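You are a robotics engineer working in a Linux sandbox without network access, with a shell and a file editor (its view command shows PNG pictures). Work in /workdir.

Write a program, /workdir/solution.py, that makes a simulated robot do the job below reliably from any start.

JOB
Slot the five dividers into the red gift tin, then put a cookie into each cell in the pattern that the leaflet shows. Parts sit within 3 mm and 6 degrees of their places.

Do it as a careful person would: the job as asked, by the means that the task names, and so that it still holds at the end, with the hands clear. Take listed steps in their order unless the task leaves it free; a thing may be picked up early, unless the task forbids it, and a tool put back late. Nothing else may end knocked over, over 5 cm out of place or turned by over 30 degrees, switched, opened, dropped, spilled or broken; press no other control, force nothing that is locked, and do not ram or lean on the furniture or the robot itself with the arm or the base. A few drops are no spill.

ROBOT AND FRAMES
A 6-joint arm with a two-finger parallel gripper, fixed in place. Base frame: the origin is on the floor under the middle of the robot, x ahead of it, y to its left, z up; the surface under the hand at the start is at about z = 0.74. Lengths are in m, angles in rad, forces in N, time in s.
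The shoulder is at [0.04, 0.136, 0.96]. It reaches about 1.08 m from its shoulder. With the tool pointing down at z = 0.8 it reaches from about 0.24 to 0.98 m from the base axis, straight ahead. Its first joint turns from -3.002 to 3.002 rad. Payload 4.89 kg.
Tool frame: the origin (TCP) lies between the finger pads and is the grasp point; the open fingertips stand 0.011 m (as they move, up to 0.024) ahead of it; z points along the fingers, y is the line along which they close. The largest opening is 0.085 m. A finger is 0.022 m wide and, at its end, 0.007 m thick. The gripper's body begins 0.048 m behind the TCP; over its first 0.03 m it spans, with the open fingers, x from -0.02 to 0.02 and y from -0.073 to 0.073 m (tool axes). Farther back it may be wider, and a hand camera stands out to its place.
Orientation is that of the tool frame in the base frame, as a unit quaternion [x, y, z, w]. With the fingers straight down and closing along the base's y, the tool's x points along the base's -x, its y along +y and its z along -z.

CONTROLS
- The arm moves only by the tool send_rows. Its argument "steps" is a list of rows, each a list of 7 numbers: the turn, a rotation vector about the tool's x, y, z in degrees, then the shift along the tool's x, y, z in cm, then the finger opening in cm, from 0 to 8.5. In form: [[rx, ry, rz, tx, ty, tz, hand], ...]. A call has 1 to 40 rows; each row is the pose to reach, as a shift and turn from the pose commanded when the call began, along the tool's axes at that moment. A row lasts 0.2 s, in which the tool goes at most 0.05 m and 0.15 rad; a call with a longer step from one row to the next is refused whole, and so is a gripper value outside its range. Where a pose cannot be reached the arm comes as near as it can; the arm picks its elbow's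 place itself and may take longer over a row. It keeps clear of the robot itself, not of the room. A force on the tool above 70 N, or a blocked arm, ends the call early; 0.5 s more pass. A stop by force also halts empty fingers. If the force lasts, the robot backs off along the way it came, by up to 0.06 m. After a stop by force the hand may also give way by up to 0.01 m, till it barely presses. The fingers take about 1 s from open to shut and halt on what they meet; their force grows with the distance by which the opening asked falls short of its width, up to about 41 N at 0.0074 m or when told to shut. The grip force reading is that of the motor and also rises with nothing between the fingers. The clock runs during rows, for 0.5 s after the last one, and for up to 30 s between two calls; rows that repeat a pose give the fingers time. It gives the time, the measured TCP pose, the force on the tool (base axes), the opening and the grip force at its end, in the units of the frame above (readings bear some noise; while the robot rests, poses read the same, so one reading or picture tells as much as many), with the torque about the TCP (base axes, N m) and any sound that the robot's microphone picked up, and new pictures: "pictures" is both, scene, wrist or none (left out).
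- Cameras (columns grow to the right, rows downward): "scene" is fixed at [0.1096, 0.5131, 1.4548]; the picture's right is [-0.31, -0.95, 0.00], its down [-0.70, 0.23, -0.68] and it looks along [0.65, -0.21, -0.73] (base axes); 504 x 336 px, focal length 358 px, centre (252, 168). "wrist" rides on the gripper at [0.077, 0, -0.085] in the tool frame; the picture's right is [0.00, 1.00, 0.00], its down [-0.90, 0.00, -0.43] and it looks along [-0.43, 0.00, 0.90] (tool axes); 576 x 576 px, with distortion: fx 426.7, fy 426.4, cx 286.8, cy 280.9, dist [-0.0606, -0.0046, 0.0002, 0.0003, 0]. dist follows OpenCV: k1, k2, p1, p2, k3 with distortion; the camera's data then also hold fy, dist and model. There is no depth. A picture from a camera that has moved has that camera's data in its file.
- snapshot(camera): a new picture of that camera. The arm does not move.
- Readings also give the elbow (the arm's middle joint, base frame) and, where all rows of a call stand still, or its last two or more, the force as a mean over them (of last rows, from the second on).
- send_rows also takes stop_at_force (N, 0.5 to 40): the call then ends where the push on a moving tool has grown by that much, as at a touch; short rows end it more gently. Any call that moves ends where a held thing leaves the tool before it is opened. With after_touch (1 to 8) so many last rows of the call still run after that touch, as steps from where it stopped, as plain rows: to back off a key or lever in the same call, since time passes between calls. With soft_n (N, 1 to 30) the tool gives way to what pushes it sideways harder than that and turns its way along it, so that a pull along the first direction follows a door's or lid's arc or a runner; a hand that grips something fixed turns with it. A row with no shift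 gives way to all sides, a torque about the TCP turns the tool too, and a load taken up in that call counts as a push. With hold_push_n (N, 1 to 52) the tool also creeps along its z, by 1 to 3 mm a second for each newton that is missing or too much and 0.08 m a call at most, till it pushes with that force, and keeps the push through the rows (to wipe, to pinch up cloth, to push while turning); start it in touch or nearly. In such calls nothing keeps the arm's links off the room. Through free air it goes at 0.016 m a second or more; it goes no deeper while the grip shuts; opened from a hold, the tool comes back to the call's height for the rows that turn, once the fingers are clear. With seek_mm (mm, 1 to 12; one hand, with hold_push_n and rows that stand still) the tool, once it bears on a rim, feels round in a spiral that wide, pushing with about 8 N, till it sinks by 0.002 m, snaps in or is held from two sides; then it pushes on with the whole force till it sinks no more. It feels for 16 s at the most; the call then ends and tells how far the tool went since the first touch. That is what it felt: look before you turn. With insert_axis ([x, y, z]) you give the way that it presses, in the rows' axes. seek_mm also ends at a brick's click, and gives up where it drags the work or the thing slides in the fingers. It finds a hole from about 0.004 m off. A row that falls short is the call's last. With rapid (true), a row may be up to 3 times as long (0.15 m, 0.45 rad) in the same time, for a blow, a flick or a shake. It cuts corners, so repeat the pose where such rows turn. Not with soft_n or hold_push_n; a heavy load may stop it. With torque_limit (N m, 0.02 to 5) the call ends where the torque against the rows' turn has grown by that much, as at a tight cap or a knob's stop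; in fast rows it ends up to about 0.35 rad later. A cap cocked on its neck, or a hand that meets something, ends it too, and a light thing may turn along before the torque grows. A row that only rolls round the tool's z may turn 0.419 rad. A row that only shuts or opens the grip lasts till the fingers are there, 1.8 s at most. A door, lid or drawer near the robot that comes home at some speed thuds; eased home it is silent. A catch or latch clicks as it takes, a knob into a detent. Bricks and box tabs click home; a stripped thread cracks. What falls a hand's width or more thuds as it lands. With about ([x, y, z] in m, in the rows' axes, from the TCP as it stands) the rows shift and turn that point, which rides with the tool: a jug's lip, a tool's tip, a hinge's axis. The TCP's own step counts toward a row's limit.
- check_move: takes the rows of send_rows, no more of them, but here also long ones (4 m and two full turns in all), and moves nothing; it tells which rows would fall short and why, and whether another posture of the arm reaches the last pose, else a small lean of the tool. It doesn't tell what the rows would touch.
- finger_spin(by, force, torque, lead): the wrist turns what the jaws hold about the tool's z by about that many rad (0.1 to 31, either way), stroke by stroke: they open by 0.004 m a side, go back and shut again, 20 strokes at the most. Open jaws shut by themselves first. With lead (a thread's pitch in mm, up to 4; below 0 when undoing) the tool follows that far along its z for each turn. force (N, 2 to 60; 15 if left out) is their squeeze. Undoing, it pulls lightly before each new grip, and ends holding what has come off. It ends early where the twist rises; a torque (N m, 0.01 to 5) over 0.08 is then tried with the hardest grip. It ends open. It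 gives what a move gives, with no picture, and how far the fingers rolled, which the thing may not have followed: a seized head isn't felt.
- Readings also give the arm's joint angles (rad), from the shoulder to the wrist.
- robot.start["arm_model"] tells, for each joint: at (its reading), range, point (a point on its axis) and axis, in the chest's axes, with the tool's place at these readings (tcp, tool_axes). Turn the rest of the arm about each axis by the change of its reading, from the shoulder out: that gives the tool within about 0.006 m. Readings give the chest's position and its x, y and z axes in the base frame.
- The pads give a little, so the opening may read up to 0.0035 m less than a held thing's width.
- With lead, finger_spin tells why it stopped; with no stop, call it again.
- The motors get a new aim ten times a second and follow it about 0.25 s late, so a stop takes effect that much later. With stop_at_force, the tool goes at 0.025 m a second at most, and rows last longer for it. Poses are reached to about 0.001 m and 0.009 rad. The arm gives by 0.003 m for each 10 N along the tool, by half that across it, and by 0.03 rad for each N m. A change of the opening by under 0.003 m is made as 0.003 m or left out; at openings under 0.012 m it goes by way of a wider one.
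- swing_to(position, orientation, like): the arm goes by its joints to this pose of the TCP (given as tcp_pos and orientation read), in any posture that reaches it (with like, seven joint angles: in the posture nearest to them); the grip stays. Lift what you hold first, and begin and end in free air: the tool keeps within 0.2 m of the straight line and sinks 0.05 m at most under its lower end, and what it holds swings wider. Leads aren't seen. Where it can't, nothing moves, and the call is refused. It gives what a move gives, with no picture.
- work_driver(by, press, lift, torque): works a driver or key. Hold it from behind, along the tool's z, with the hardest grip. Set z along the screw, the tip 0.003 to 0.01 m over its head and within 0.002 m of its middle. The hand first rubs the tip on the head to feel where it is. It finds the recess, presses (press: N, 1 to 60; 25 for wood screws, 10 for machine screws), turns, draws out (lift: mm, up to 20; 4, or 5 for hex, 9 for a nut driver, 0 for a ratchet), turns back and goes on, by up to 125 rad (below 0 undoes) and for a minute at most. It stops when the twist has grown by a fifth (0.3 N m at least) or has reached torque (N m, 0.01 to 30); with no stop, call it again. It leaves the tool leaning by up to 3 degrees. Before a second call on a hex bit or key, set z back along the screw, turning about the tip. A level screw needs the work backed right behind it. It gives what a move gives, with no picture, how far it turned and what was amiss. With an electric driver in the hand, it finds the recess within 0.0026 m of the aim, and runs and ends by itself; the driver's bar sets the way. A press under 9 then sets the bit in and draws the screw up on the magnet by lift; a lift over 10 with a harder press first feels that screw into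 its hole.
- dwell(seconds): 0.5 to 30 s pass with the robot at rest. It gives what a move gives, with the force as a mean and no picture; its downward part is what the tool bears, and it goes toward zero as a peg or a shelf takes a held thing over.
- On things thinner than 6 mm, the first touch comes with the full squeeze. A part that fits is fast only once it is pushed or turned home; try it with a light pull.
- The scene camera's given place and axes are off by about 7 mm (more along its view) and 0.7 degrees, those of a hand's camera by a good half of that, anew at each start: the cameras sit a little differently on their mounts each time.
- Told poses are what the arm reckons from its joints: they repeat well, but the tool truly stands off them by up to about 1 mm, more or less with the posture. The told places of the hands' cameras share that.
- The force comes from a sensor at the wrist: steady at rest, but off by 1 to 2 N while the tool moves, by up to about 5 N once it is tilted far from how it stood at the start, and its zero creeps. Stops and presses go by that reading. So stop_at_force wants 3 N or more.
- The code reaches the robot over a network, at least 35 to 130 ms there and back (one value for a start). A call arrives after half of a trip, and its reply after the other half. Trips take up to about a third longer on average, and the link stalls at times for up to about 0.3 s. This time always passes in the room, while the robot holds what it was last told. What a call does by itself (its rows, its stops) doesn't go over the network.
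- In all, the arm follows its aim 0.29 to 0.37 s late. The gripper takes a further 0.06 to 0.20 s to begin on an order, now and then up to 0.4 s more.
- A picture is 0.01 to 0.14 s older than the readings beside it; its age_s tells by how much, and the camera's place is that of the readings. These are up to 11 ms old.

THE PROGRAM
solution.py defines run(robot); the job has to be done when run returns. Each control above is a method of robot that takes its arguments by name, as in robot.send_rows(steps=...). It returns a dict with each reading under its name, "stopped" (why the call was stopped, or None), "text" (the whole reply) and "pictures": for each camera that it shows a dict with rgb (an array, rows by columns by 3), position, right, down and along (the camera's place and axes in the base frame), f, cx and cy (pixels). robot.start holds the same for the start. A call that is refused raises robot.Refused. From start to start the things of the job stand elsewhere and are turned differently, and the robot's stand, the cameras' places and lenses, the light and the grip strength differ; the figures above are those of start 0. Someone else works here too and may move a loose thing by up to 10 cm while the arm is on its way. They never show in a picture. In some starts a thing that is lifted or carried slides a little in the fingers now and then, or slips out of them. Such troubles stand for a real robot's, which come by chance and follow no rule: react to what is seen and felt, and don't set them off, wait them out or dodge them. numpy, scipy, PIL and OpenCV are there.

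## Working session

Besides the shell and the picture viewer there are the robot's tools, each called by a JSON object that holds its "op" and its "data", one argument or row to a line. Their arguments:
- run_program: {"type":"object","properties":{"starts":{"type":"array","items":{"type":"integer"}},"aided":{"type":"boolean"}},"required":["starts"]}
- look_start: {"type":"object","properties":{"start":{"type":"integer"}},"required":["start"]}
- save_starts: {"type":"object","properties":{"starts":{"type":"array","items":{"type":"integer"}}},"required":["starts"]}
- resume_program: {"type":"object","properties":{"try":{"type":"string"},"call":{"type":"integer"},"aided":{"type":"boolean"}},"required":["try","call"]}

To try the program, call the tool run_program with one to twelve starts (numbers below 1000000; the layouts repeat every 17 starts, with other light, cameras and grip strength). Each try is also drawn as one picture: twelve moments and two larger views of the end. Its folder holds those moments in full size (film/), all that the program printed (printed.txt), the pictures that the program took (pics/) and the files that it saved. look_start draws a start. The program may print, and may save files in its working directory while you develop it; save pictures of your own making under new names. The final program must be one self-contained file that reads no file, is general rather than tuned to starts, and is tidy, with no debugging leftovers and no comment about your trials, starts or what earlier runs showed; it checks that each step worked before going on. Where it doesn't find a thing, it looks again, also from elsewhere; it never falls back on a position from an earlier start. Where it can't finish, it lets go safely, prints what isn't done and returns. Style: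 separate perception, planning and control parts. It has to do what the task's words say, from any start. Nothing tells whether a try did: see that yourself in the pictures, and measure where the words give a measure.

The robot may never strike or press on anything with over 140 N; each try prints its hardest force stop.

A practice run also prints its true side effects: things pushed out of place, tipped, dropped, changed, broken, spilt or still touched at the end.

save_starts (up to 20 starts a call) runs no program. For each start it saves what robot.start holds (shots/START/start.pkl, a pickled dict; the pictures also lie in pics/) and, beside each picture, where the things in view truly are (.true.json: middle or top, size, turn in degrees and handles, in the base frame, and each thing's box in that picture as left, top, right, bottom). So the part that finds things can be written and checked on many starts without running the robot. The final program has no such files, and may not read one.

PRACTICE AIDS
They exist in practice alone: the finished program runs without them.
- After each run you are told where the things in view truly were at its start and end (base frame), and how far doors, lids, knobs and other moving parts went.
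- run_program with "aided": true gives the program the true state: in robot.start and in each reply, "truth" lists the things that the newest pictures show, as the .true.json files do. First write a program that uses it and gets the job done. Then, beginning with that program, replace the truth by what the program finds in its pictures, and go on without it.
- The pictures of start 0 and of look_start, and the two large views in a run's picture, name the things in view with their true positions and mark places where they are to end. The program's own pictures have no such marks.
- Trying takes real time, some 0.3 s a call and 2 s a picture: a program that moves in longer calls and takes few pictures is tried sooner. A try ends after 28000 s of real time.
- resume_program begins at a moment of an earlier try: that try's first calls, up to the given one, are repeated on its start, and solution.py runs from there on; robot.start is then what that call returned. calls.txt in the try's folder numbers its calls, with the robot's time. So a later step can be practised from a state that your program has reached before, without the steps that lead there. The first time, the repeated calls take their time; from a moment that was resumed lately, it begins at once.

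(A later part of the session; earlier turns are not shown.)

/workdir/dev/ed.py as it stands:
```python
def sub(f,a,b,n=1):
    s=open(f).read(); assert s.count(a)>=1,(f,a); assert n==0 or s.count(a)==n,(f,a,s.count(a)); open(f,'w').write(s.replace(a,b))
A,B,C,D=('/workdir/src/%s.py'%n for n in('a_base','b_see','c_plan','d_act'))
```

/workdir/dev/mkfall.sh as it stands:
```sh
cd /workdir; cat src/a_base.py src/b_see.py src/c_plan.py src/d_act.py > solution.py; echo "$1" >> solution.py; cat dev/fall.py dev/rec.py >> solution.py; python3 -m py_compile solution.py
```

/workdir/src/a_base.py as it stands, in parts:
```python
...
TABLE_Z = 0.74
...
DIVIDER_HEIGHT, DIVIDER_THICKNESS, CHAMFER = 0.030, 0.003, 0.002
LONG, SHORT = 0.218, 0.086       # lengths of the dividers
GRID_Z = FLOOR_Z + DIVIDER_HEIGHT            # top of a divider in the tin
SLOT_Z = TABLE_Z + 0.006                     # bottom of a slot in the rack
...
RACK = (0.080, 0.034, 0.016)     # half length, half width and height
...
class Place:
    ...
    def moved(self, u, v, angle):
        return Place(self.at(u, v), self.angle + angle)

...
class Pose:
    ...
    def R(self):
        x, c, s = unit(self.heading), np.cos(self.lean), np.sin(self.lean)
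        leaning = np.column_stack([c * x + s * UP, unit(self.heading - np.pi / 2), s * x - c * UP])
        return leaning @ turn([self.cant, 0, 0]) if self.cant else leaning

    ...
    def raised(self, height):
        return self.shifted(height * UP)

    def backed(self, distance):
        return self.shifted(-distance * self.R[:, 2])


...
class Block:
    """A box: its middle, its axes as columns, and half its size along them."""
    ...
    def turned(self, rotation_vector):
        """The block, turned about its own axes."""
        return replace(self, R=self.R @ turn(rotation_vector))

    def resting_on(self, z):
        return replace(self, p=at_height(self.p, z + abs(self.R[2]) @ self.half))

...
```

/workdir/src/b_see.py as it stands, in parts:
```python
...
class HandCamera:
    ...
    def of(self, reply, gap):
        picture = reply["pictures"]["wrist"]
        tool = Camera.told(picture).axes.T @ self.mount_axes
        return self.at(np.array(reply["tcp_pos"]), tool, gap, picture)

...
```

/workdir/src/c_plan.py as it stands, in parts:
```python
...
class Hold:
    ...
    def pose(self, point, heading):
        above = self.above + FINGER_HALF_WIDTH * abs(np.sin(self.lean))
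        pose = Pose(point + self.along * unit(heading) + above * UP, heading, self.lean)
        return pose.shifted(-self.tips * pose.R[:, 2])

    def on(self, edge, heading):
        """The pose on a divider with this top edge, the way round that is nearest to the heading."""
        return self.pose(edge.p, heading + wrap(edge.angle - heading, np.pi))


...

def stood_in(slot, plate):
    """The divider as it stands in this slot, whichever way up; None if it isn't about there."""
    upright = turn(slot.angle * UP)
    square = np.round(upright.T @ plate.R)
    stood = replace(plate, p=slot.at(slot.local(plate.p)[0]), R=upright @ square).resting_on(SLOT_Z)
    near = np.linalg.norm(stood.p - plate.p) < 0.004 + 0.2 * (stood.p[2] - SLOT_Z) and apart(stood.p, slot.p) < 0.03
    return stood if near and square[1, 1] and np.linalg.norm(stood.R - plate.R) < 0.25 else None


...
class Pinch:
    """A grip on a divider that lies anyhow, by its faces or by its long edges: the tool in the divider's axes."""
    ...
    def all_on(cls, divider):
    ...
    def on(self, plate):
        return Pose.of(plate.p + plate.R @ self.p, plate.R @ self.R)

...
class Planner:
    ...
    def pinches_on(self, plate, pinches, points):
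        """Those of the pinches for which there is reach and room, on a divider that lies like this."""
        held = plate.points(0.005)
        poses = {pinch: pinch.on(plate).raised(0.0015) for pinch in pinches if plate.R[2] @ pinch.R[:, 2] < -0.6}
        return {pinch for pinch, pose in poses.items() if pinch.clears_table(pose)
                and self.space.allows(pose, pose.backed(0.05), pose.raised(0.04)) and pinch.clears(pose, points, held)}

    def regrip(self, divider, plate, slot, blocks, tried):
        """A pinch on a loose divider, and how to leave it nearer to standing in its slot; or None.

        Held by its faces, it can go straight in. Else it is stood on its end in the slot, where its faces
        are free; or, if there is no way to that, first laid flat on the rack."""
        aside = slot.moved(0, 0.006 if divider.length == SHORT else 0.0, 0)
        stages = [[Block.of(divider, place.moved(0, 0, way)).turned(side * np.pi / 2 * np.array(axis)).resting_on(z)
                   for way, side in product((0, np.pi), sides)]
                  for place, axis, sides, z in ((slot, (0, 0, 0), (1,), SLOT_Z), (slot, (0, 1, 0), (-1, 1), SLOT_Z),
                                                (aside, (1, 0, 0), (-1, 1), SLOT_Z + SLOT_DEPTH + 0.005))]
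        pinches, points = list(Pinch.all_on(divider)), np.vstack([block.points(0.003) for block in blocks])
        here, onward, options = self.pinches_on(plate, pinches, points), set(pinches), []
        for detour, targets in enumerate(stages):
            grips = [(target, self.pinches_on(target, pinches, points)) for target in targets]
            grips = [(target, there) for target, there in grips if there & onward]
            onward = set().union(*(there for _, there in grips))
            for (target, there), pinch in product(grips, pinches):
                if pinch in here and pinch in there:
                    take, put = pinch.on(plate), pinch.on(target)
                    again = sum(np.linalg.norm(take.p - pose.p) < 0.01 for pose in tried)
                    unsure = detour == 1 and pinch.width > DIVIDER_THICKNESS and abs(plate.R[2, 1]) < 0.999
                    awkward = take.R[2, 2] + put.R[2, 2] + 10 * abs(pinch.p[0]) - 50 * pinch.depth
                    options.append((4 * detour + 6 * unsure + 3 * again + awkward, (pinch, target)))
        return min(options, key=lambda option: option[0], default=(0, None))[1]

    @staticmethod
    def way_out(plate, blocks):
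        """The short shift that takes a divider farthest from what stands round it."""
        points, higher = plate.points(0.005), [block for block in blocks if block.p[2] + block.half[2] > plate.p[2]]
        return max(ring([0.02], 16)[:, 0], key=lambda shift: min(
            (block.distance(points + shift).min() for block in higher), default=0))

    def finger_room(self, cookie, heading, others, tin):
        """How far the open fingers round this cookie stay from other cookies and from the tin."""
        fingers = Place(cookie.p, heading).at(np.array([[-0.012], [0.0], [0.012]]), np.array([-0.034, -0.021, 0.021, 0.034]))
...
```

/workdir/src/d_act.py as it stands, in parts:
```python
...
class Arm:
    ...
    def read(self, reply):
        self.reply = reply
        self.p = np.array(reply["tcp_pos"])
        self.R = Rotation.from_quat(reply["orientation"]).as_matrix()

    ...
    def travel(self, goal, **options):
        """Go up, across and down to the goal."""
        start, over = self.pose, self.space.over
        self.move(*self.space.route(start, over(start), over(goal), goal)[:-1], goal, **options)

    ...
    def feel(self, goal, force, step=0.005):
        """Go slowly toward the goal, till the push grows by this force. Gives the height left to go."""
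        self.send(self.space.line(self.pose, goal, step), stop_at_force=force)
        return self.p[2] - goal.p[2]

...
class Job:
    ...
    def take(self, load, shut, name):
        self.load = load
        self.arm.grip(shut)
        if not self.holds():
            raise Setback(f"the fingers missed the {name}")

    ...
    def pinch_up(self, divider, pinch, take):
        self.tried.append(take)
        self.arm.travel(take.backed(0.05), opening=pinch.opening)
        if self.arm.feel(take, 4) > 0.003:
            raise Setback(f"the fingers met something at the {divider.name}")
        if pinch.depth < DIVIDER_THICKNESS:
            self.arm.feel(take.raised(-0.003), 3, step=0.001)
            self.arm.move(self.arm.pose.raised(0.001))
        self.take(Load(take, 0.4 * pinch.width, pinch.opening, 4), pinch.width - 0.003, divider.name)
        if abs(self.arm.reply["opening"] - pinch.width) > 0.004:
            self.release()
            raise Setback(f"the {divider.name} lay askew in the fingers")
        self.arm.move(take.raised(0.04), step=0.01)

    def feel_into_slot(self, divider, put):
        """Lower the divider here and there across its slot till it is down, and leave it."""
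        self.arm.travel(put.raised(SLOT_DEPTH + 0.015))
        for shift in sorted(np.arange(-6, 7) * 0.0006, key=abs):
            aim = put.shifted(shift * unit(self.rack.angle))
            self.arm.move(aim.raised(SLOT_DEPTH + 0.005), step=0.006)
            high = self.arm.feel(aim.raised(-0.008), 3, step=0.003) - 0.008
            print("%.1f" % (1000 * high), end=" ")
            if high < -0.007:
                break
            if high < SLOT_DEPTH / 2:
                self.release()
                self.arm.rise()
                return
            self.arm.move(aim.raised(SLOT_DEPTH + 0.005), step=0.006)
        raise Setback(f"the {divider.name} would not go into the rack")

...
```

{"op": "run_program", "data": {
  "starts": [2,4],
  "aided": true
}}

```text
start 2: the program ran to its end; ended at 717 s after 275 calls; force stops 0; side effects: none; picture: runs/034_start2/film.png
truly, at the start (base frame, m): gift tin middle [0.734, 0.407, 0.752], turned -130.0 degrees; long divider middle [1.005, 0.181, 0.761], turned 45.0 degrees; short divider middle [0.909, 0.277, 0.761], turned 45.0 degrees; short divider middle [0.933, 0.253, 0.761], turned 45.0 degrees; short divider middle [0.957, 0.229, 0.761], turned 45.0 degrees; short divider middle [0.981, 0.205, 0.761], turned 45.0 degrees; pineapple tart middle [0.587, 0.576, 0.755], turned -115.0 degrees; pineapple tart middle [0.627, 0.532, 0.755], turned -146.0 degrees; pandan cookie middle [0.667, 0.647, 0.752], turned 51.0 degrees; pandan cookie middle [0.709, 0.602, 0.752], turned 6.0 degrees; chocolate cashew cookie middle [0.508, 0.504, 0.754], turned 104.0 degrees; chocolate cashew cookie middle [0.549, 0.46, 0.754], turned -162.0 degrees; strawberry cookie middle [0.627, 0.611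, 0.752], turned 76.0 degrees; strawberry cookie middle [0.669, 0.567, 0.752], turned -129.0 degrees; snow cookie middle [0.548, 0.541, 0.754], turned 121.0 degrees; snow cookie middle [0.587, 0.493, 0.754], turned -11.0 degrees
truly, at the end (base frame, m): gift tin middle [0.733, 0.406, 0.752], turned -130.0 degrees; long divider middle [0.733, 0.406, 0.759], turned 50.0 degrees; short divider middle [0.691, 0.356, 0.759], turned -40.0 degrees; short divider middle [0.719, 0.389, 0.759], turned -40.0 degrees; short divider middle [0.747, 0.423, 0.759], turned 140.0 degrees; short divider middle [0.776, 0.457, 0.759], turned 140.0 degrees; pineapple tart middle [0.587, 0.576, 0.755], turned -115.0 degrees; pineapple tart middle [0.627, 0.532, 0.755], turned -146.0 degrees; pandan cookie middle [0.667, 0.647, 0.752], turned 51.0 degrees; pandan cookie middle [0.709, 0.602, 0.752], turned 6.0 degrees; chocolate cashew cookie middle [0.508, 0.504, 0.754], turned 104.0 degrees; chocolate cashew cookie middle [0.549, 0.46, 0.754], turned -162.0 degrees; strawberry cookie middle [0.627, 0.611, 0.752], turned 76.0 degrees; strawberry cookie middle [0.669, 0.567, 0.752], turned -129.0 degrees; snow cookie middle [0.548, 0.541, 0.754], turned 121.0 degrees; cookie sheet middle [0.608, 0.553, 0.744], turned -48.0 degrees
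Setback: practice fall of long divider
s0.28 notch ['-0.08', '1.05'] err [1. 1. 2.] z [0.756, 0.786] tilt 0 [997.  189.7 772.9] [0.   0.05 1.  ] False
pinch 0.003 0.014 [-134.  -15.    3.] [-135.  -15.   -0.]
12.0 11.9 2.2 Setback: practice fall of short divider 1
s0.52 notch ['0.98', '0.02'] err [0. 1. 2.] z [0.74, 0.774] tilt 100 [770.  344.  758.6] [-0.3  -0.93 -0.2 ] False
pinch 0.03 0.008 [-69.  -3. -12.] [45. 15.  0.]
1.5 s0.91 notch ['0.91', '0.00'] err [-1. -0.  2.] z [0.756, 0.759] tilt 90 [905.  282.  758.5] [-0.  1. -0.] False
pinch 0.03 0.0025 [45. 45. -0.] [135. -45.   0.]
10.4 10.4 10.3 10.3 10.2 0.3 pinch 0.003 0.014 [45. 45. -0.] [-135.  -45.   -0.]
-0.3 Setback: practice fall of short divider 2
s0.36 notch ['-0.10', '1.33'] err [-0. -1.  2.] z [0.74, 0.77] tilt 0 [848.9 310.5 756.8] [-0.01  0.02  1.  ] False
pinch 0.003 0.014 [-98.  -1.   1.] [45.  0. -0.]
12.0 12.3 12.2 1.9 Setback: practice fall of short divider 3
s0.78 notch ['1.43', '0.00'] err [-1.  0.  2.] z [0.756, 0.758] tilt 90 [910.4 269.2 759.4] [-0.  1. -0.] False
pinch 0.03 0.0025 [60. 45. -0.] [135. -45.   0.]
10.5 10.8 10.6 1.0 pinch 0.003 0.014 [45. 45. -0.] [-135.  -45.   -0.]
9.3 -0.3 Setback: practice fall of short divider 4
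s0.37 notch ['-0.10', '0.61'] err [-0.  0.  2.] z [0.756, 0.786] tilt 0 [914.7 289.5 772.9] [-0. -0.  1.] False
pinch 0.003 0.014 [-104.  -15.   -0.] [-135.  -15.   -0.]
1.9 Setback: stopped in row 5: the held thing left the tool; the commanded pose is now the measured one
s0.28 notch ['0.27', '-0.13'] err [ 1. -0.  2.] z [0.746, 0.776] tilt 6 [980.7 202.9 762.5] [0.   0.06 1.  ] True
The dividers and the cookies are in place.

start 4: the program ran to its end; ended at 310 s after 93 calls; force stops 0; side effects: none; picture: runs/034_start4/film.png
truly, at the start (base frame, m): gift tin middle [0.625, 0.413, 0.752], turned 13.0 degrees; long divider middle [0.828, 0.216, 0.761], turned 45.0 degrees; short divider middle [0.732, 0.312, 0.761], turned 45.0 degrees; short divider middle [0.756, 0.288, 0.761], turned 45.0 degrees; short divider middle [0.78, 0.264, 0.761], turned 45.0 degrees; short divider middle [0.804, 0.24, 0.761], turned 45.0 degrees; pineapple tart middle [0.45, 0.622, 0.755], turned -112.0 degrees; pineapple tart middle [0.493, 0.581, 0.755], turned -143.0 degrees; pandan cookie middle [0.526, 0.698, 0.752], turned 54.0 degrees; pandan cookie middle [0.571, 0.655, 0.752], turned 9.0 degrees; chocolate cashew cookie middle [0.375, 0.547, 0.754], turned 107.0 degrees; chocolate cashew cookie middle [0.419, 0.504, 0.754], turned -159.0 degrees; strawberry cookie middle [0.489, 0.66, 0.752], turned 79.0 degrees; strawberry cookie middle [0.533, 0.619, 0.752], turned -126.0 degrees; snow cookie middle [0.414, 0.586, 0.754], turned 124.0 degrees; snow cookie middle [0.455, 0.54, 0.754], turned -8.0 degrees
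truly, at the end (base frame, m): gift tin middle [0.625, 0.413, 0.752], turned 13.0 degrees; long divider middle [0.85, 0.219, 0.855], turned -172.0 degrees; short divider middle [0.732, 0.312, 0.761], turned 45.0 degrees; short divider middle [0.756, 0.288, 0.761], turned 45.0 degrees; short divider middle [0.78, 0.264, 0.761], turned 45.0 degrees; short divider middle [0.804, 0.24, 0.761], turned 45.0 degrees; pineapple tart middle [0.45, 0.622, 0.755], turned -112.0 degrees; pineapple tart middle [0.493, 0.581, 0.755], turned -143.0 degrees; pandan cookie middle [0.526, 0.698, 0.752], turned 54.0 degrees; pandan cookie middle [0.571, 0.655, 0.752], turned 9.0 degrees; chocolate cashew cookie middle [0.375, 0.547, 0.754], turned 107.0 degrees; chocolate cashew cookie middle [0.419, 0.504, 0.754], turned -159.0 degrees; strawberry cookie middle [0.489, 0.66, 0.752], turned 79.0 degrees; strawberry cookie middle [0.533, 0.619, 0.752], turned -126.0 degrees; snow cookie middle [0.414, 0.586, 0.754], turned 124.0 degrees; snow cookie middle [0.455, 0.54, 0.754], turned -8.0 degrees
Setback: stopped in row 5: the held thing left the tool; the commanded pose is now the measured one
s0.22 notch ['0.94', '-0.10'] err [-0. -0.  2.] z [0.746, 0.776] tilt 0 [827.8 215.5 762.6] [0.   0.02 1.  ] True
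Setback: practice fall of long divider
s0.22 notch ['-0.10', '0.81'] err [-1. -0.  2.] z [0.74, 0.77] tilt 0 [709.8 329.6 756.7] [ 0.   -0.04  1.  ] False
pinch 0.003 0.014 [-154.   -0.    2.] [-135.    0.   -0.]
Setback: stopped in row 6: the held thing left the tool; the commanded pose is now the measured one
s0.88 notch ['1.45', '0.00'] err [0. 0. 1.] z [0.74, 0.742] tilt 90 [696.2 346.3 741.5] [-0.  1. -0.] False
pinch 0.03 0.0025 [30. 45. -0.] [135. -45.   0.]
9.5 9.3 9.3 -0.8 pinch 0.003 0.014 [-135.  -45.   -0.] [45. 45. -0.]
Setback: the fingers missed the long divider
s0.25 notch ['-0.06', '-0.02'] err [1. 0. 6.] z [0.746, 0.965] tilt 81 [851.2 219.  861.3] [ 0.98 -0.12 -0.16] False
Setback: the long divider is not back in the rack
s0.25 notch ['-0.02', '-0.07'] err [1. 0. 6.] z [0.746, 0.965] tilt 81 [851.3 219.  861.3] [ 0.98 -0.12 -0.16] False
Setback: the long divider is not back in the rack
s0.25 notch ['-0.02', '-0.08'] err [ 1. -0.  6.] z [0.746, 0.965] tilt 81 [851.2 219.  861.1] [-0.98  0.12 -0.16] False
Setback: the long divider is not back in the rack
Not done: long divider, short divider 1, short divider 2, short divider 3, short divider 4
```

```bash
cd /workdir && python3 - <<'E'
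exec(open('/workdir/dev/ed.py').read())
sub(D,'''        self.arm.travel(take.backed(0.05), opening=pinch.opening)
''','''        sway = 0.15 * max(0.0, take.p[2] - GRID_Z)      # of a divider that stands on its end
        self.arm.travel(take.backed(0.05), opening=pinch.opening + 2 * sway)
''')
sub(C,"pinch.R[:, 2] < -0.6}","pinch.R[:, 2] < -0.55}")
E
sh dev/mkfall.sh "SEED=5; WHICH=(0,1,2,3,4); SPAN=(0.5,1.1); CANTS=(0,)"
```

```text
(no output)
```

{"op": "run_program", "data": {
  "starts": [4,8,13],
  "aided": true
}}

```text
start 4: the program ran to its end; ended at 682 s after 257 calls; force stops 0; side effects: none; picture: runs/035_start4/film.png
truly, at the start (base frame, m): gift tin middle [0.625, 0.413, 0.752], turned 13.0 degrees; long divider middle [0.828, 0.216, 0.761], turned 45.0 degrees; short divider middle [0.732, 0.312, 0.761], turned 45.0 degrees; short divider middle [0.756, 0.288, 0.761], turned 45.0 degrees; short divider middle [0.78, 0.264, 0.761], turned 45.0 degrees; short divider middle [0.804, 0.24, 0.761], turned 45.0 degrees; pineapple tart middle [0.45, 0.622, 0.755], turned -112.0 degrees; pineapple tart middle [0.493, 0.581, 0.755], turned -143.0 degrees; pandan cookie middle [0.526, 0.698, 0.752], turned 54.0 degrees; pandan cookie middle [0.571, 0.655, 0.752], turned 9.0 degrees; chocolate cashew cookie middle [0.375, 0.547, 0.754], turned 107.0 degrees; chocolate cashew cookie middle [0.419, 0.504, 0.754], turned -159.0 degrees; strawberry cookie middle [0.489, 0.66, 0.752], turned 79.0 degrees; strawberry cookie middle [0.533, 0.619, 0.752], turned -126.0 degrees; snow cookie middle [0.414, 0.586, 0.754], turned 124.0 degrees; snow cookie middle [0.455, 0.54, 0.754], turned -8.0 degrees
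truly, at the end (base frame, m): gift tin middle [0.624, 0.413, 0.752], turned 13.0 degrees; long divider middle [0.624, 0.413, 0.759], turned 13.0 degrees; short divider middle [0.56, 0.399, 0.759], turned 103.0 degrees; short divider middle [0.602, 0.408, 0.759], turned 103.0 degrees; short divider middle [0.646, 0.417, 0.759], turned 103.0 degrees; short divider middle [0.689, 0.427, 0.759], turned -77.0 degrees; pineapple tart middle [0.45, 0.622, 0.755], turned -112.0 degrees; pineapple tart middle [0.493, 0.581, 0.755], turned -143.0 degrees; pandan cookie middle [0.526, 0.698, 0.752], turned 54.0 degrees; pandan cookie middle [0.571, 0.655, 0.752], turned 9.0 degrees; chocolate cashew cookie middle [0.375, 0.547, 0.754], turned 107.0 degrees; chocolate cashew cookie middle [0.419, 0.504, 0.754], turned -159.0 degrees; strawberry cookie middle [0.489, 0.66, 0.752], turned 79.0 degrees; strawberry cookie middle [0.533, 0.619, 0.752], turned -126.0 degrees; snow cookie middle [0.414, 0.586, 0.754], turned 124.0 degrees; snow cookie middle [0.455, 0.54, 0.754], turned -8.0 degrees
Setback: practice fall of long divider
s0.23 notch ['-0.12', '0.35'] err [-0. -1.  4.] z [0.744, 0.795] tilt 6 [640.9 395.3 773. ] [0.09 0.01 1.  ] False
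pinch 0.003 0.014 [-164.   -5.   -0.] [-135.    0.   -0.]
4.2 Setback: stopped in row 5: the held thing left the tool; the commanded pose is now the measured one
s0.22 notch ['-0.11', '0.85'] err [0. 1. 2.] z [0.746, 0.776] tilt 0 [828.3 216.1 763.1] [ 0.   -0.02  1.  ] True
Setback: practice fall of short divider 1
s0.37 notch ['0.07', '0.41'] err [-0.  0.  1.] z [0.749, 0.779] tilt 0 [618.8 365.3 765.1] [ 0.01 -0.    1.  ] False
pinch 0.003 0.014 [104.   1.  -0.] [45.  0. -0.]
2.3 Setback: practice fall of short divider 2
s0.49 notch ['0.76', '-0.09'] err [-0. -1.  1.] z [0.763, 0.784] tilt 91 [628.  403.2 773.8] [0.2  0.98 0.  ] False
pinch 0.03 0.008 [-81.   3.   0.] [-135.   15.    0.]
1.5 s0.80 notch ['0.00', '1.31'] err [ 0. -0.  2.] z [0.756, 0.758] tilt 90 [751.  291.5 758.6] [ 0.  1. -0.] False
pinch 0.03 0.0025 [-135.  -45.   -0.] [135.  45.   0.]
1.2 pinch 0.003 0.014 [-135.  -45.   -0.] [45. 45. -0.]
0.1 Setback: practice fall of short divider 3
s0.52 notch ['0.00', '0.93'] err [-1. -1.  1.] z [0.759, 0.781] tilt 92 [678.4 396.8 770.7] [ 0.21  0.98 -0.01] False
pinch 0.03 0.008 [-85.   3.  -1.] [-135.   15.    0.]
1.5 s0.81 notch ['0.94', '-0.00'] err [ 0. -1.  1.] z [0.756, 0.758] tilt 90 [776.1 268.  758.4] [-0. -1.  0.] False
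pinch 0.03 0.0025 [-135.  -45.    0.] [135.  45.   0.]
11.5 11.1 11.1 11.2 1.5 pinch 0.003 0.014 [45. 45. -0.] [-135.  -45.   -0.]
2.3 Setback: practice fall of short divider 4
s0.37 notch ['0.88', '-0.10'] err [-0. -0.  2.] z [0.756, 0.795] tilt 7 [731.7 354.8 776.5] [-0.09 -0.04  1.  ] False
pinch 0.003 0.014 [-100.   -5.   -2.] [45.  0. -0.]
1.4 The dividers and the cookies are in place.

start 8: the program ran to its end; ended at 609 s after 220 calls; force stops 0; side effects: none; picture: runs/035_start8/film.png
truly, at the start (base frame, m): gift tin middle [0.867, 0.425, 0.752], turned -44.0 degrees; long divider middle [0.899, 0.216, 0.761], turned 45.0 degrees; short divider middle [0.802, 0.312, 0.761], turned 45.0 degrees; short divider middle [0.826, 0.288, 0.761], turned 45.0 degrees; short divider middle [0.851, 0.264, 0.761], turned 45.0 degrees; short divider middle [0.875, 0.24, 0.761], turned 45.0 degrees; pineapple tart middle [0.522, 0.546, 0.755], turned -92.0 degrees; pineapple tart middle [0.576, 0.522, 0.755], turned -123.0 degrees; pandan cookie middle [0.567, 0.643, 0.752], turned 74.0 degrees; pandan cookie middle [0.624, 0.619, 0.752], turned 29.0 degrees; chocolate cashew cookie middle [0.478, 0.449, 0.754], turned 127.0 degrees; chocolate cashew cookie middle [0.533, 0.425, 0.754], turned -139.0 degrees; strawberry cookie middle [0.545, 0.594, 0.752], turned 100.0 degrees; strawberry cookie middle [0.601, 0.571, 0.752], turned -106.0 degrees; snow cookie middle [0.5, 0.499, 0.754], turned 144.0 degrees; snow cookie middle [0.555, 0.47, 0.754], turned 13.0 degrees
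truly, at the end (base frame, m): gift tin middle [0.866, 0.426, 0.752], turned -43.0 degrees; long divider middle [0.866, 0.426, 0.759], turned -43.0 degrees; short divider middle [0.914, 0.381, 0.759], turned -133.0 degrees; short divider middle [0.882, 0.411, 0.759], turned -133.0 degrees; short divider middle [0.85, 0.442, 0.759], turned -133.0 degrees; short divider middle [0.819, 0.472, 0.759], turned -133.0 degrees; pineapple tart middle [0.522, 0.546, 0.755], turned -92.0 degrees; pineapple tart middle [0.576, 0.522, 0.755], turned -123.0 degrees; pandan cookie middle [0.567, 0.643, 0.752], turned 74.0 degrees; pandan cookie middle [0.624, 0.619, 0.752], turned 29.0 degrees; chocolate cashew cookie middle [0.478, 0.449, 0.754], turned 127.0 degrees; chocolate cashew cookie middle [0.533, 0.425, 0.754], turned -139.0 degrees; strawberry cookie middle [0.545, 0.594, 0.752], turned 100.0 degrees; strawberry cookie middle [0.601, 0.571, 0.752], turned -106.0 degrees; snow cookie middle [0.5, 0.499, 0.754], turned 144.0 degrees; snow cookie middle [0.555, 0.47, 0.754], turned 13.0 degrees
Setback: practice fall of long divider
s0.88 notch ['-0.01', '0.54'] err [-3.  1.  1.] z [0.744, 0.768] tilt 91 [877.3 415.1 756.6] [-0.1   0.98  0.16] False
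pinch 0.03 0.008 [-34.  20.  10.] [45. 15.  0.]
-2.0 s0.94 notch ['0.37', '0.00'] err [1. 2. 0.] z [0.756, 0.758] tilt 90 [901.4 219.1 757.1] [ 0.  1. -0.] False
pinch 0.03 0.008 [47. 45. -0.] [135. -45.   0.]
-3.6 pinch 0.003 0.014 [-135.  -45.   -0.] [45. 45. -0.]
9.6 -0.3 Setback: practice fall of short divider 1
s0.19 notch ['0.54', '-0.03'] err [-1. -0. -0.] z [0.759, 0.807] tilt 12 [888.  361.8 782.7] [-0.21  0.    0.98] False
pinch 0.003 0.014 [-133.  -12.    0.] [46.  0. -0.]
9.7 0.1 Setback: practice fall of short divider 2
s0.18 notch ['0.39', '-0.10'] err [ 0. -1. -1.] z [0.755, 0.801] tilt 11 [858.5 359.7 776.5] [-0.16  0.01  0.99] False
pinch 0.003 0.014 [-134.    6.    1.] [46. 15. -0.]
-0.4 Setback: practice fall of short divider 3
s0.10 notch ['0.25', '-0.01'] err [-0.  0. -0.] z [0.76, 0.808] tilt 12 [847.8 409.1 783.6] [ 0.22 -0.01  0.98] False
pinch 0.003 0.014 [47. -2. -0.] [-134.  -15.   -0.]
-0.0 Setback: practice fall of short divider 4
s0.11 notch ['0.12', '-0.15'] err [ 0.  1. -0.] z [0.761, 0.809] tilt 12 [821.2 440.8 784.8] [ 0.22 -0.    0.98] False
pinch 0.003 0.014 [48. -3. -0.] [-134.  -15.   -0.]
-0.0 The dividers and the cookies are in place.

start 13: the program ran to its end; ended at 368 s after 117 calls; force stops 0; side effects: none; picture: runs/035_start13/film.png
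truly, at the start (base frame, m): gift tin middle [0.696, 0.332, 0.752], turned 179.0 degrees; long divider middle [0.934, 0.18, 0.761], turned 45.0 degrees; short divider middle [0.838, 0.276, 0.761], turned 45.0 degrees; short divider middle [0.862, 0.252, 0.761], turned 45.0 degrees; short divider middle [0.886, 0.228, 0.761], turned 45.0 degrees; short divider middle [0.91, 0.204, 0.761], turned 45.0 degrees; pineapple tart middle [0.53, 0.543, 0.755], turned -105.0 degrees; pineapple tart middle [0.578, 0.507, 0.755], turned -135.0 degrees; pandan cookie middle [0.596, 0.627, 0.752], turned 61.0 degrees; pandan cookie middle [0.646, 0.591, 0.752], turned 16.0 degrees; chocolate cashew cookie middle [0.466, 0.458, 0.754], turned 114.0 degrees; chocolate cashew cookie middle [0.514, 0.422, 0.754], turned -152.0 degrees; strawberry cookie middle [0.564, 0.585, 0.752], turned 87.0 degrees; strawberry cookie middle [0.613, 0.55, 0.752], turned -119.0 degrees; snow cookie middle [0.499, 0.502, 0.754], turned 132.0 degrees; snow cookie middle [0.546, 0.462, 0.754], turned 0.0 degrees
truly, at the end (base frame, m): gift tin middle [0.696, 0.332, 0.752], turned 179.0 degrees; long divider middle [0.696, 0.332, 0.759], turned -1.0 degrees; short divider middle [0.811, 0.305, 0.762], turned 83.0 degrees; short divider middle [0.862, 0.252, 0.761], turned 45.0 degrees; short divider middle [0.886, 0.228, 0.761], turned 45.0 degrees; short divider middle [0.91, 0.204, 0.761], turned 45.0 degrees; pineapple tart middle [0.53, 0.543, 0.755], turned -105.0 degrees; pineapple tart middle [0.578, 0.507, 0.755], turned -135.0 degrees; pandan cookie middle [0.596, 0.627, 0.752], turned 61.0 degrees; pandan cookie middle [0.646, 0.591, 0.752], turned 16.0 degrees; chocolate cashew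 cookie middle [0.466, 0.458, 0.754], turned 114.0 degrees; chocolate cashew cookie middle [0.514, 0.422, 0.754], turned -152.0 degrees; strawberry cookie middle [0.564, 0.585, 0.752], turned 87.0 degrees; strawberry cookie middle [0.613, 0.55, 0.752], turned -119.0 degrees; snow cookie middle [0.499, 0.502, 0.754], turned 132.0 degrees; snow cookie middle [0.546, 0.462, 0.754], turned 0.0 degrees
Setback: practice fall of long divider
s0.74 notch ['0.26', '-0.03'] err [-1. -1. -2.] z [0.74, 0.789] tilt 79 [763.2 272.6 761.9] [-0.21  0.98  0.07] False
pinch 0.03 0.0025 [21. 12.  4.] [45.  0.  0.]
-6.1 s0.90 notch ['0.29', '0.00'] err [-1. -1. -1.] z [0.756, 0.758] tilt 90 [936.2 181.8 756.4] [-0.  1. -0.] False
pinch 0.03 0.008 [46. 45. -0.] [135. -45.   0.]
11.5 11.9 1.6 pinch 0.003 0.014 [-135.  -45.   -0.] [45. 45. -0.]
0.8 Setback: practice fall of short divider 1
s0.24 notch ['0.43', '0.06'] err [ 1. -0.  1.] z [0.74, 0.785] tilt 150 [811.5 304.9 763. ] [-0.22  0.44 -0.87] False
Setback: the short divider 1 is not back in the rack
s0.24 notch ['0.43', '0.05'] err [0. 1. 1.] z [0.74, 0.785] tilt 150 [811.5 305.5 763.3] [ 0.21 -0.45 -0.87] False
Setback: the short divider 1 is not back in the rack
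s0.24 notch ['0.09', '0.41'] err [0. 1. 1.] z [0.74, 0.785] tilt 150 [811.4 305.9 763.1] [ 0.22 -0.44 -0.87] False
Setback: the short divider 1 is not back in the rack
s0.24 notch ['0.08', '0.46'] err [0. 1. 1.] z [0.74, 0.785] tilt 150 [811.4 305.8 762.9] [ 0.23 -0.44 -0.87] False
Setback: the short divider 1 is not back in the rack
s0.24 notch ['0.08', '0.42'] err [0. 0. 1.] z [0.74, 0.785] tilt 150 [811.5 305.1 763. ] [ 0.22 -0.44 -0.87] False
Setback: the short divider 1 is not back in the rack
Not done: short divider 1, short divider 2, short divider 3, short divider 4
```

```bash
cd /workdir && python3 - <<'E'
exec(open('/workdir/dev/ed.py').read())
s=open(C).read(); a=s.index('    def regrip('); b=s.index('    @staticmethod\n    def way_out')
s=s[:a]+'''    def regrip(self, divider, plate, slot, blocks, tried):
        """A pinch on a loose divider, and how to leave it a stage nearer to standing in its slot; or None."""
        pinches, points = list(Pinch.all_on(divider)), np.vstack([block.points(0.003) for block in blocks])
        here, onward, options = self.pinches_on(plate, pinches, points), set(pinches), []
        for stage, targets in enumerate(stages_to(slot, divider)):
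            grips = [(target, self.pinches_on(target, pinches, points)) for target in targets]
            grips = [(target, there) for target, there in grips if there & onward or stage == LAID_DOWN]
            onward = set().union(*(there for _, there in grips))
            for (target, there), pinch in product(grips, pinches):
                if pinch in here and pinch in there:
                    take, put = pinch.on(plate), pinch.on(target)
                    again = sum(np.linalg.norm(take.p - pose.p) < 0.01 for pose in tried)
                    unsure = stage == ON_END and pinch.width > DIVIDER_THICKNESS and abs(plate.R[2, 1]) < 0.999
                    awkward = take.R[2, 2] + put.R[2, 2] + 10 * abs(pinch.p[0]) - 50 * pinch.depth
                    options.append((4 * stage + 6 * unsure + 3 * again + awkward, (pinch, target)))
        return min(options, key=lambda option: option[0], default=(0, None))[1]

'''+s[b:]; open(C,'w').write(s)
sub(C,'''def stood_in(''','''UPRIGHT, ON_END, FLAT, LAID_DOWN = range(4)


def stages_to(slot, divider):
    """The ways of leaving a fallen divider at the rack, the last stage first.

    Held by its faces, it goes upright into its slot. Held by its edges, it is stood on its end there, so that its
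    faces are free; if need be, it is first put flat on the rack. One that is upside down is laid down there."""
    aside, top = slot.moved(0, 0.006 if divider.length == SHORT else 0.0, 0), TABLE_Z + RACK[2] + 0.005
    stages = {UPRIGHT: (slot, (0, 0, 0), SLOT_Z), ON_END: (slot, (0, 90, 0), SLOT_Z),
              FLAT: (aside, (90, 0, 0), top), LAID_DOWN: (aside, (145, 0, 0), top)}
    return {stage: [Block.of(divider, place.moved(0, 0, way)).turned(side * np.radians(degrees)).resting_on(z)
                    for way, side in product((0, np.pi), (-1, 1))] for stage, (place, degrees, z) in stages.items()}


def stood_in(''')
sub(C,"in enumerate(stages_to(slot, divider)):","in stages_to(slot, divider).items():")
sub(D,'''            high = self.arm.feel(aim.raised(-0.008), 3, step=0.003) - 0.008
''','''            high = self.arm.feel(aim.raised(-0.011), 3, step=0.003) - 0.011
''')
sub(D,"if high < -0.007:","if high < -0.010:")
E
sh dev/mkfall.sh "SEED=5; WHICH=(0,1,2,3,4); SPAN=(0.5,1.1); CANTS=(0,)"
```

```text
(no output)
```

{"op": "run_program", "data": {
  "starts": [13,11,16],
  "aided": true
}}

```text
start 13: the program ran to its end; ended at 1073 s after 342 calls; force stops 0; side effects: none; picture: runs/036_start13/film.png
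truly, at the start (base frame, m): gift tin middle [0.696, 0.332, 0.752], turned 179.0 degrees; long divider middle [0.934, 0.18, 0.761], turned 45.0 degrees; short divider middle [0.838, 0.276, 0.761], turned 45.0 degrees; short divider middle [0.862, 0.252, 0.761], turned 45.0 degrees; short divider middle [0.886, 0.228, 0.761], turned 45.0 degrees; short divider middle [0.91, 0.204, 0.761], turned 45.0 degrees; pineapple tart middle [0.53, 0.543, 0.755], turned -105.0 degrees; pineapple tart middle [0.578, 0.507, 0.755], turned -135.0 degrees; pandan cookie middle [0.596, 0.627, 0.752], turned 61.0 degrees; pandan cookie middle [0.646, 0.591, 0.752], turned 16.0 degrees; chocolate cashew cookie middle [0.466, 0.458, 0.754], turned 114.0 degrees; chocolate cashew cookie middle [0.514, 0.422, 0.754], turned -152.0 degrees; strawberry cookie middle [0.564, 0.585, 0.752], turned 87.0 degrees; strawberry cookie middle [0.613, 0.55, 0.752], turned -119.0 degrees; snow cookie middle [0.499, 0.502, 0.754], turned 132.0 degrees; snow cookie middle [0.546, 0.462, 0.754], turned 0.0 degrees
truly, at the end (base frame, m): gift tin middle [0.695, 0.332, 0.752], turned 179.0 degrees; long divider middle [0.695, 0.332, 0.759], turned -1.0 degrees; short divider middle [0.762, 0.331, 0.759], turned -91.0 degrees; short divider middle [0.718, 0.332, 0.759], turned -91.0 degrees; short divider middle [0.673, 0.333, 0.759], turned 89.0 degrees; short divider middle [0.63, 0.334, 0.759], turned -91.0 degrees; pineapple tart middle [0.53, 0.543, 0.755], turned -105.0 degrees; pineapple tart middle [0.578, 0.507, 0.755], turned -135.0 degrees; pandan cookie middle [0.596, 0.627, 0.752], turned 61.0 degrees; pandan cookie middle [0.646, 0.591, 0.752], turned 16.0 degrees; chocolate cashew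 cookie middle [0.466, 0.458, 0.754], turned 114.0 degrees; chocolate cashew cookie middle [0.514, 0.422, 0.754], turned -152.0 degrees; strawberry cookie middle [0.564, 0.585, 0.752], turned 87.0 degrees; strawberry cookie middle [0.613, 0.55, 0.752], turned -119.0 degrees; snow cookie middle [0.499, 0.502, 0.754], turned 132.0 degrees; snow cookie middle [0.546, 0.462, 0.754], turned 0.0 degrees
6 [766.6 281.3 764.2] [-0.2   0.93  0.32] False
drag
s0.64 notch ['0.21', '-0.06'] err [ 0. -1. -3.] z [0.74, 0.794] tilt 67 [766.  281.2 764.1] [-0.2   0.93  0.31] False
drag
s0.65 notch ['-0.06', '0.23'] err [ 0. -1. -2.] z [0.74, 0.793] tilt 68 [766.3 280.8 763.9] [ 0.19 -0.94  0.28] False
pinch 0.03 0.0025 [21. -3. 16.] [ 45. -15.   0.]
-8.3 Setback: the long divider is not back in the rack
s0.88 notch ['0.33', '0.00'] err [-1. -1. -1.] z [0.756, 0.758] tilt 90 [934.4 181.  756.3] [-0.  1. -0.] False
pinch 0.03 0.008 [45. 45. -0.] [135. -45.   0.]
1.6 pinch 0.003 0.014 [-135.  -45.   -0.] [45. 45. -0.]
-0.8 Setback: practice fall of short divider 1
s0.26 notch ['0.06', '0.01'] err [0. 1. 0.] z [0.74, 0.784] tilt 142 [812.3 302.6 762.3] [ 0.23 -0.57 -0.79] False
pinch 0.003 0.008 [ 89.  -1. -35.] [-144.   12.   36.]
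-4.9 s0.27 notch ['0.10', '0.73'] err [ 1. -0.  1.] z [0.746, 0.776] tilt 180 [840.  278.  762.3] [ 0.    0.02 -1.  ] True
pinch 0.003 0.014 [45.  0. -0.] [-135.    0.   35.]
-4.8 s0.82 notch ['0.63', '-0.00'] err [ 0. -1.  1.] z [0.756, 0.758] tilt 90 [836.2 278.5 757.8] [-0. -1.  0.] False
pinch 0.03 0.0025 [-131.  -15.    0.] [ 45. -15.   0.]
-3.8 s0.81 notch ['0.39', '-0.00'] err [-0.  0.  1.] z [0.756, 0.759] tilt 90 [834.8 281.1 758. ] [-0.  1.  0.] False
pinch 0.03 0.0025 [-135.  -45.   -0.] [-45.  45.  -0.]
11.0 1.2 pinch 0.003 0.014 [45. 45. -0.] [-135.  -45.   -0.]
-0.5 Setback: the short divider 1 is not back in the rack
s0.25 notch ['0.27', '-0.10'] err [ 0. -0.  3.] z [0.746, 0.776] tilt 0 [839.2 276.6 763.8] [-0.02  0.01  1.  ] True
Setback: practice fall of short divider 2
s0.24 notch ['-0.12', '0.59'] err [1. 0. 1.] z [0.762, 0.81] tilt 12 [737.7 315.5 787.3] [-0.22 -0.03  0.98] False
pinch 0.003 0.014 [-97.   2.  -2.] [45. 15. -0.]
1.3 Setback: practice fall of short divider 3
s0.50 notch ['0.38', '-0.07'] err [-0.  0. -1.] z [0.762, 0.783] tilt 89 [682.8 318.1 771.5] [ 0.17 -0.98  0.01] False
pinch 0.03 0.0025 [87. 25.  1.] [45. 15.  0.]
-3.4 s0.87 notch ['0.00', '0.71'] err [0. 0. 2.] z [0.756, 0.758] tilt 90 [883.  233.3 758.5] [-0.  1. -0.] False
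pinch 0.03 0.0025 [-135.  -45.    0.] [-45.  45.  -0.]
10.6 0.6 pinch 0.003 0.014 [45. 45. -0.] [-135.  -45.   -0.]
0.8 Setback: practice fall of short divider 4
s0.21 notch ['0.56', '-0.20'] err [ 0. -0.  0.] z [0.76, 0.808] tilt 12 [680.4 306.9 784.4] [0.19 0.01 0.98] False
pinch 0.003 0.014 [83. -4.  1.] [-135.  -15.   -0.]
11.6 1.5 The dividers and the cookies are in place.

start 11: the program ran to its end; ended at 729 s after 232 calls; force stops 0; side effects: none; picture: runs/036_start11/film.png
truly, at the start (base frame, m): gift tin middle [0.683, 0.581, 0.752], turned 36.0 degrees; long divider middle [0.899, 0.287, 0.761], turned 45.0 degrees; short divider middle [0.802, 0.383, 0.761], turned 45.0 degrees; short divider middle [0.826, 0.359, 0.761], turned 45.0 degrees; short divider middle [0.851, 0.335, 0.761], turned 45.0 degrees; short divider middle [0.875, 0.311, 0.761], turned 45.0 degrees; pineapple tart middle [0.541, 0.729, 0.755], turned -122.0 degrees; pineapple tart middle [0.576, 0.68, 0.755], turned -153.0 degrees; pandan cookie middle [0.629, 0.79, 0.752], turned 44.0 degrees; pandan cookie middle [0.666, 0.74, 0.752], turned -1.0 degrees; chocolate cashew cookie middle [0.454, 0.667, 0.754], turned 97.0 degrees; chocolate cashew cookie middle [0.489, 0.618, 0.754], turned -169.0 degrees; strawberry cookie middle [0.585, 0.759, 0.752], turned 69.0 degrees; strawberry cookie middle [0.622, 0.71, 0.752], turned -136.0 degrees; snow cookie middle [0.499, 0.699, 0.754], turned 114.0 degrees; snow cookie middle [0.531, 0.647, 0.754], turned -18.0 degrees
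truly, at the end (base frame, m): gift tin middle [0.683, 0.581, 0.752], turned 36.0 degrees; long divider middle [0.683, 0.581, 0.759], turned 36.0 degrees; short divider middle [0.63, 0.542, 0.759], turned -54.0 degrees; short divider middle [0.665, 0.567, 0.759], turned 126.0 degrees; short divider middle [0.701, 0.594, 0.759], turned 126.0 degrees; short divider middle [0.875, 0.311, 0.761], turned 45.0 degrees; pineapple tart middle [0.541, 0.729, 0.755], turned -122.0 degrees; pineapple tart middle [0.576, 0.68, 0.755], turned -153.0 degrees; pandan cookie middle [0.629, 0.79, 0.752], turned 44.0 degrees; pandan cookie middle [0.666, 0.74, 0.752], turned -1.0 degrees; chocolate cashew cookie middle [0.454, 0.667, 0.754], turned 97.0 degrees; chocolate cashew cookie middle [0.489, 0.618, 0.754], turned -169.0 degrees; strawberry cookie middle [0.585, 0.759, 0.752], turned 69.0 degrees; strawberry cookie middle [0.622, 0.71, 0.752], turned -136.0 degrees; snow cookie middle [0.499, 0.699, 0.754], turned 114.0 degrees; snow cookie middle [0.531, 0.647, 0.754], turned -18.0 degrees
Setback: practice fall of long divider
s0.90 notch ['0.00', '0.83'] err [-1. -1. -2.] z [0.74, 0.742] tilt 90 [752.4 479.7 739.3] [ 0. -1. -0.] False
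drag
s0.90 notch ['0.91', '-0.00'] err [ 2.  1. -1.] z [0.74, 0.742] tilt 90 [750.  466.7 740.3] [ 0.  1. -0.] False
pinch 0.03 0.0025 [40. 45. -0.] [135. -45.   0.]
10.1 -0.1 pinch 0.003 0.014 [-135.  -45.   -0.] [45. 45. -0.]
2.1 Setback: practice fall of short divider 1
s0.57 notch ['0.74', '0.01'] err [ 0.  1. -1.] z [0.74, 0.771] tilt 98 [697.4 497.7 755.4] [-0.27 -0.95 -0.12] False
pinch 0.03 0.008 [-79.  -1.  -7.] [45. 15.  0.]
1.6 s0.82 notch ['0.83', '0.00'] err [-1. -0.  0.] z [0.756, 0.759] tilt 90 [798.4 387.9 757.4] [-0.  1. -0.] False
pinch 0.03 0.0025 [46. 45. -0.] [135. -45.   0.]
1.0 pinch 0.003 0.014 [45. 45. -0.] [-135.  -45.   -0.]
1.0 Setback: practice fall of short divider 2
s0.39 notch ['1.37', '-0.10'] err [0. 1. 1.] z [0.74, 0.77] tilt 0 [752.3 449.5 756. ] [-0.   -0.01  1.  ] False
pinch 0.003 0.014 [82. -0. -0.] [45.  0. -0.]
0.9 Setback: practice fall of short divider 3
s0.34 notch ['1.14', '-0.10'] err [-1.  1.  1.] z [0.74, 0.77] tilt 0 [763.9 478.7 756.3] [-0.  0.  1.] False
pinch 0.003 0.014 [92. -0.  0.] [45.  0. -0.]
1.6 Setback: the short divider 4 can't be brought to its place
s0.11 notch ['0.07', '-0.06'] err [122. 153.  54.] z [0.744, 0.774] tilt 0 [822.9 747.1 812.9] [-0.16  0.08  0.98] False
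Setback: the short divider 4 is not back in the rack
s0.11 notch ['-0.12', '0.03'] err [126. 154.  41.] z [0.744, 0.774] tilt 0 [826.9 748.4 800.4] [0.04 0.67 0.74] False
pinch 0.003 0.014 [-44.  -9.  43.] [-135.  -15.   -0.]
Setback: the fingers missed the short divider 4
Setback: the arm fell short of its aim
s0.23 notch ['0.13', '-0.05'] err [116. 170.  47.] z [0.744, 0.774] tilt 0 [817.3 763.6 806.4] [ 0.13 -0.43  0.89] False
Setback: the short divider 4 is not back in the rack
s0.23 notch ['0.11', '-0.07'] err [119. 167.  51.] z [0.744, 0.774] tilt 0 [820.1 761.2 810. ] [-0.21  0.34  0.92] False
Setback: the short divider 4 is not back in the rack
Not done: short divider 4

start 16: the program ran to its end; ended at 534 s after 198 calls; force stops 0; side effects: none; picture: runs/036_start16/film.png
truly, at the start (base frame, m): gift tin middle [0.878, 0.431, 0.752], turned 137.0 degrees; long divider middle [1.005, 0.11, 0.761], turned 45.0 degrees; short divider middle [0.909, 0.206, 0.761], turned 45.0 degrees; short divider middle [0.933, 0.182, 0.761], turned 45.0 degrees; short divider middle [0.957, 0.158, 0.761], turned 45.0 degrees; short divider middle [0.981, 0.134, 0.761], turned 45.0 degrees; pineapple tart middle [0.605, 0.49, 0.755], turned -111.0 degrees; pineapple tart middle [0.649, 0.45, 0.755], turned -142.0 degrees; pandan cookie middle [0.68, 0.567, 0.752], turned 55.0 degrees; pandan cookie middle [0.726, 0.525, 0.752], turned 10.0 degrees; chocolate cashew cookie middle [0.532, 0.413, 0.754], turned 108.0 degrees; chocolate cashew cookie middle [0.576, 0.372, 0.754], turned -158.0 degrees; strawberry cookie middle [0.643, 0.528, 0.752], turned 80.0 degrees; strawberry cookie middle [0.688, 0.488, 0.752], turned -125.0 degrees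; snow cookie middle [0.57, 0.453, 0.754], turned 125.0 degrees; snow cookie middle [0.611, 0.408, 0.754], turned -7.0 degrees
truly, at the end (base frame, m): gift tin middle [0.877, 0.432, 0.752], turned 137.0 degrees; long divider middle [0.878, 0.432, 0.759], turned -43.0 degrees; short divider middle [0.926, 0.388, 0.759], turned 47.0 degrees; short divider middle [0.894, 0.417, 0.759], turned -133.0 degrees; short divider middle [0.861, 0.447, 0.759], turned -133.0 degrees; short divider middle [0.829, 0.477, 0.759], turned -133.0 degrees; pineapple tart middle [0.605, 0.49, 0.755], turned -111.0 degrees; pineapple tart middle [0.649, 0.45, 0.755], turned -142.0 degrees; pandan cookie middle [0.68, 0.567, 0.752], turned 55.0 degrees; pandan cookie middle [0.726, 0.525, 0.752], turned 10.0 degrees; chocolate cashew cookie middle [0.532, 0.413, 0.754], turned 108.0 degrees; chocolate cashew cookie middle [0.576, 0.372, 0.754], turned -158.0 degrees; strawberry cookie middle [0.643, 0.528, 0.752], turned 80.0 degrees; strawberry cookie middle [0.688, 0.488, 0.752], turned -125.0 degrees; snow cookie middle [0.57, 0.453, 0.754], turned 125.0 degrees; snow cookie middle [0.611, 0.408, 0.754], turned -7.0 degrees
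Setback: practice fall of long divider
s0.18 notch ['-0.09', '0.85'] err [ 1. -0.  2.] z [0.744, 0.795] tilt 6 [885.8 416.9 772. ] [0.08 0.02 1.  ] False
pinch 0.003 0.014 [-39.  20.   1.] [45. 15. -0.]
2.6 Setback: practice fall of short divider 1
s0.32 notch ['1.02', '-0.10'] err [ 0. -0.  0.] z [0.74, 0.77] tilt 0 [914.1 269.8 755.4] [ 0.   -0.04  1.  ] False
pinch 0.003 0.014 [46.  0. -2.] [45.  0. -0.]
10.7 10.4 0.5 Setback: practice fall of short divider 2
s0.12 notch ['-0.19', '0.22'] err [-0.  1.  2.] z [0.76, 0.808] tilt 12 [893.7 384.  785.5] [-0.23  0.02  0.97] False
pinch 0.003 0.014 [-133.  -14.    1.] [45.  0. -0.]
1.5 Setback: practice fall of short divider 3
s0.36 notch ['-0.09', '1.03'] err [1. 1. 1.] z [0.739, 0.797] tilt 20 [905.3 299.6 768.6] [-0.34  0.04  0.94] False
pinch 0.003 0.014 [-135.   -5.    2.] [45. 15. -0.]
10.1 1.7 Setback: practice fall of short divider 4
s0.19 notch ['0.63', '-0.08'] err [1. 1. 1.] z [0.739, 0.811] tilt 33 [878.9 340.6 776.1] [ 0.54 -0.14  0.83] False
pinch 0.003 0.014 [41. 18. -8.] [-135.  -15.   -0.]
4.4 The dividers and the cookies are in place.
```

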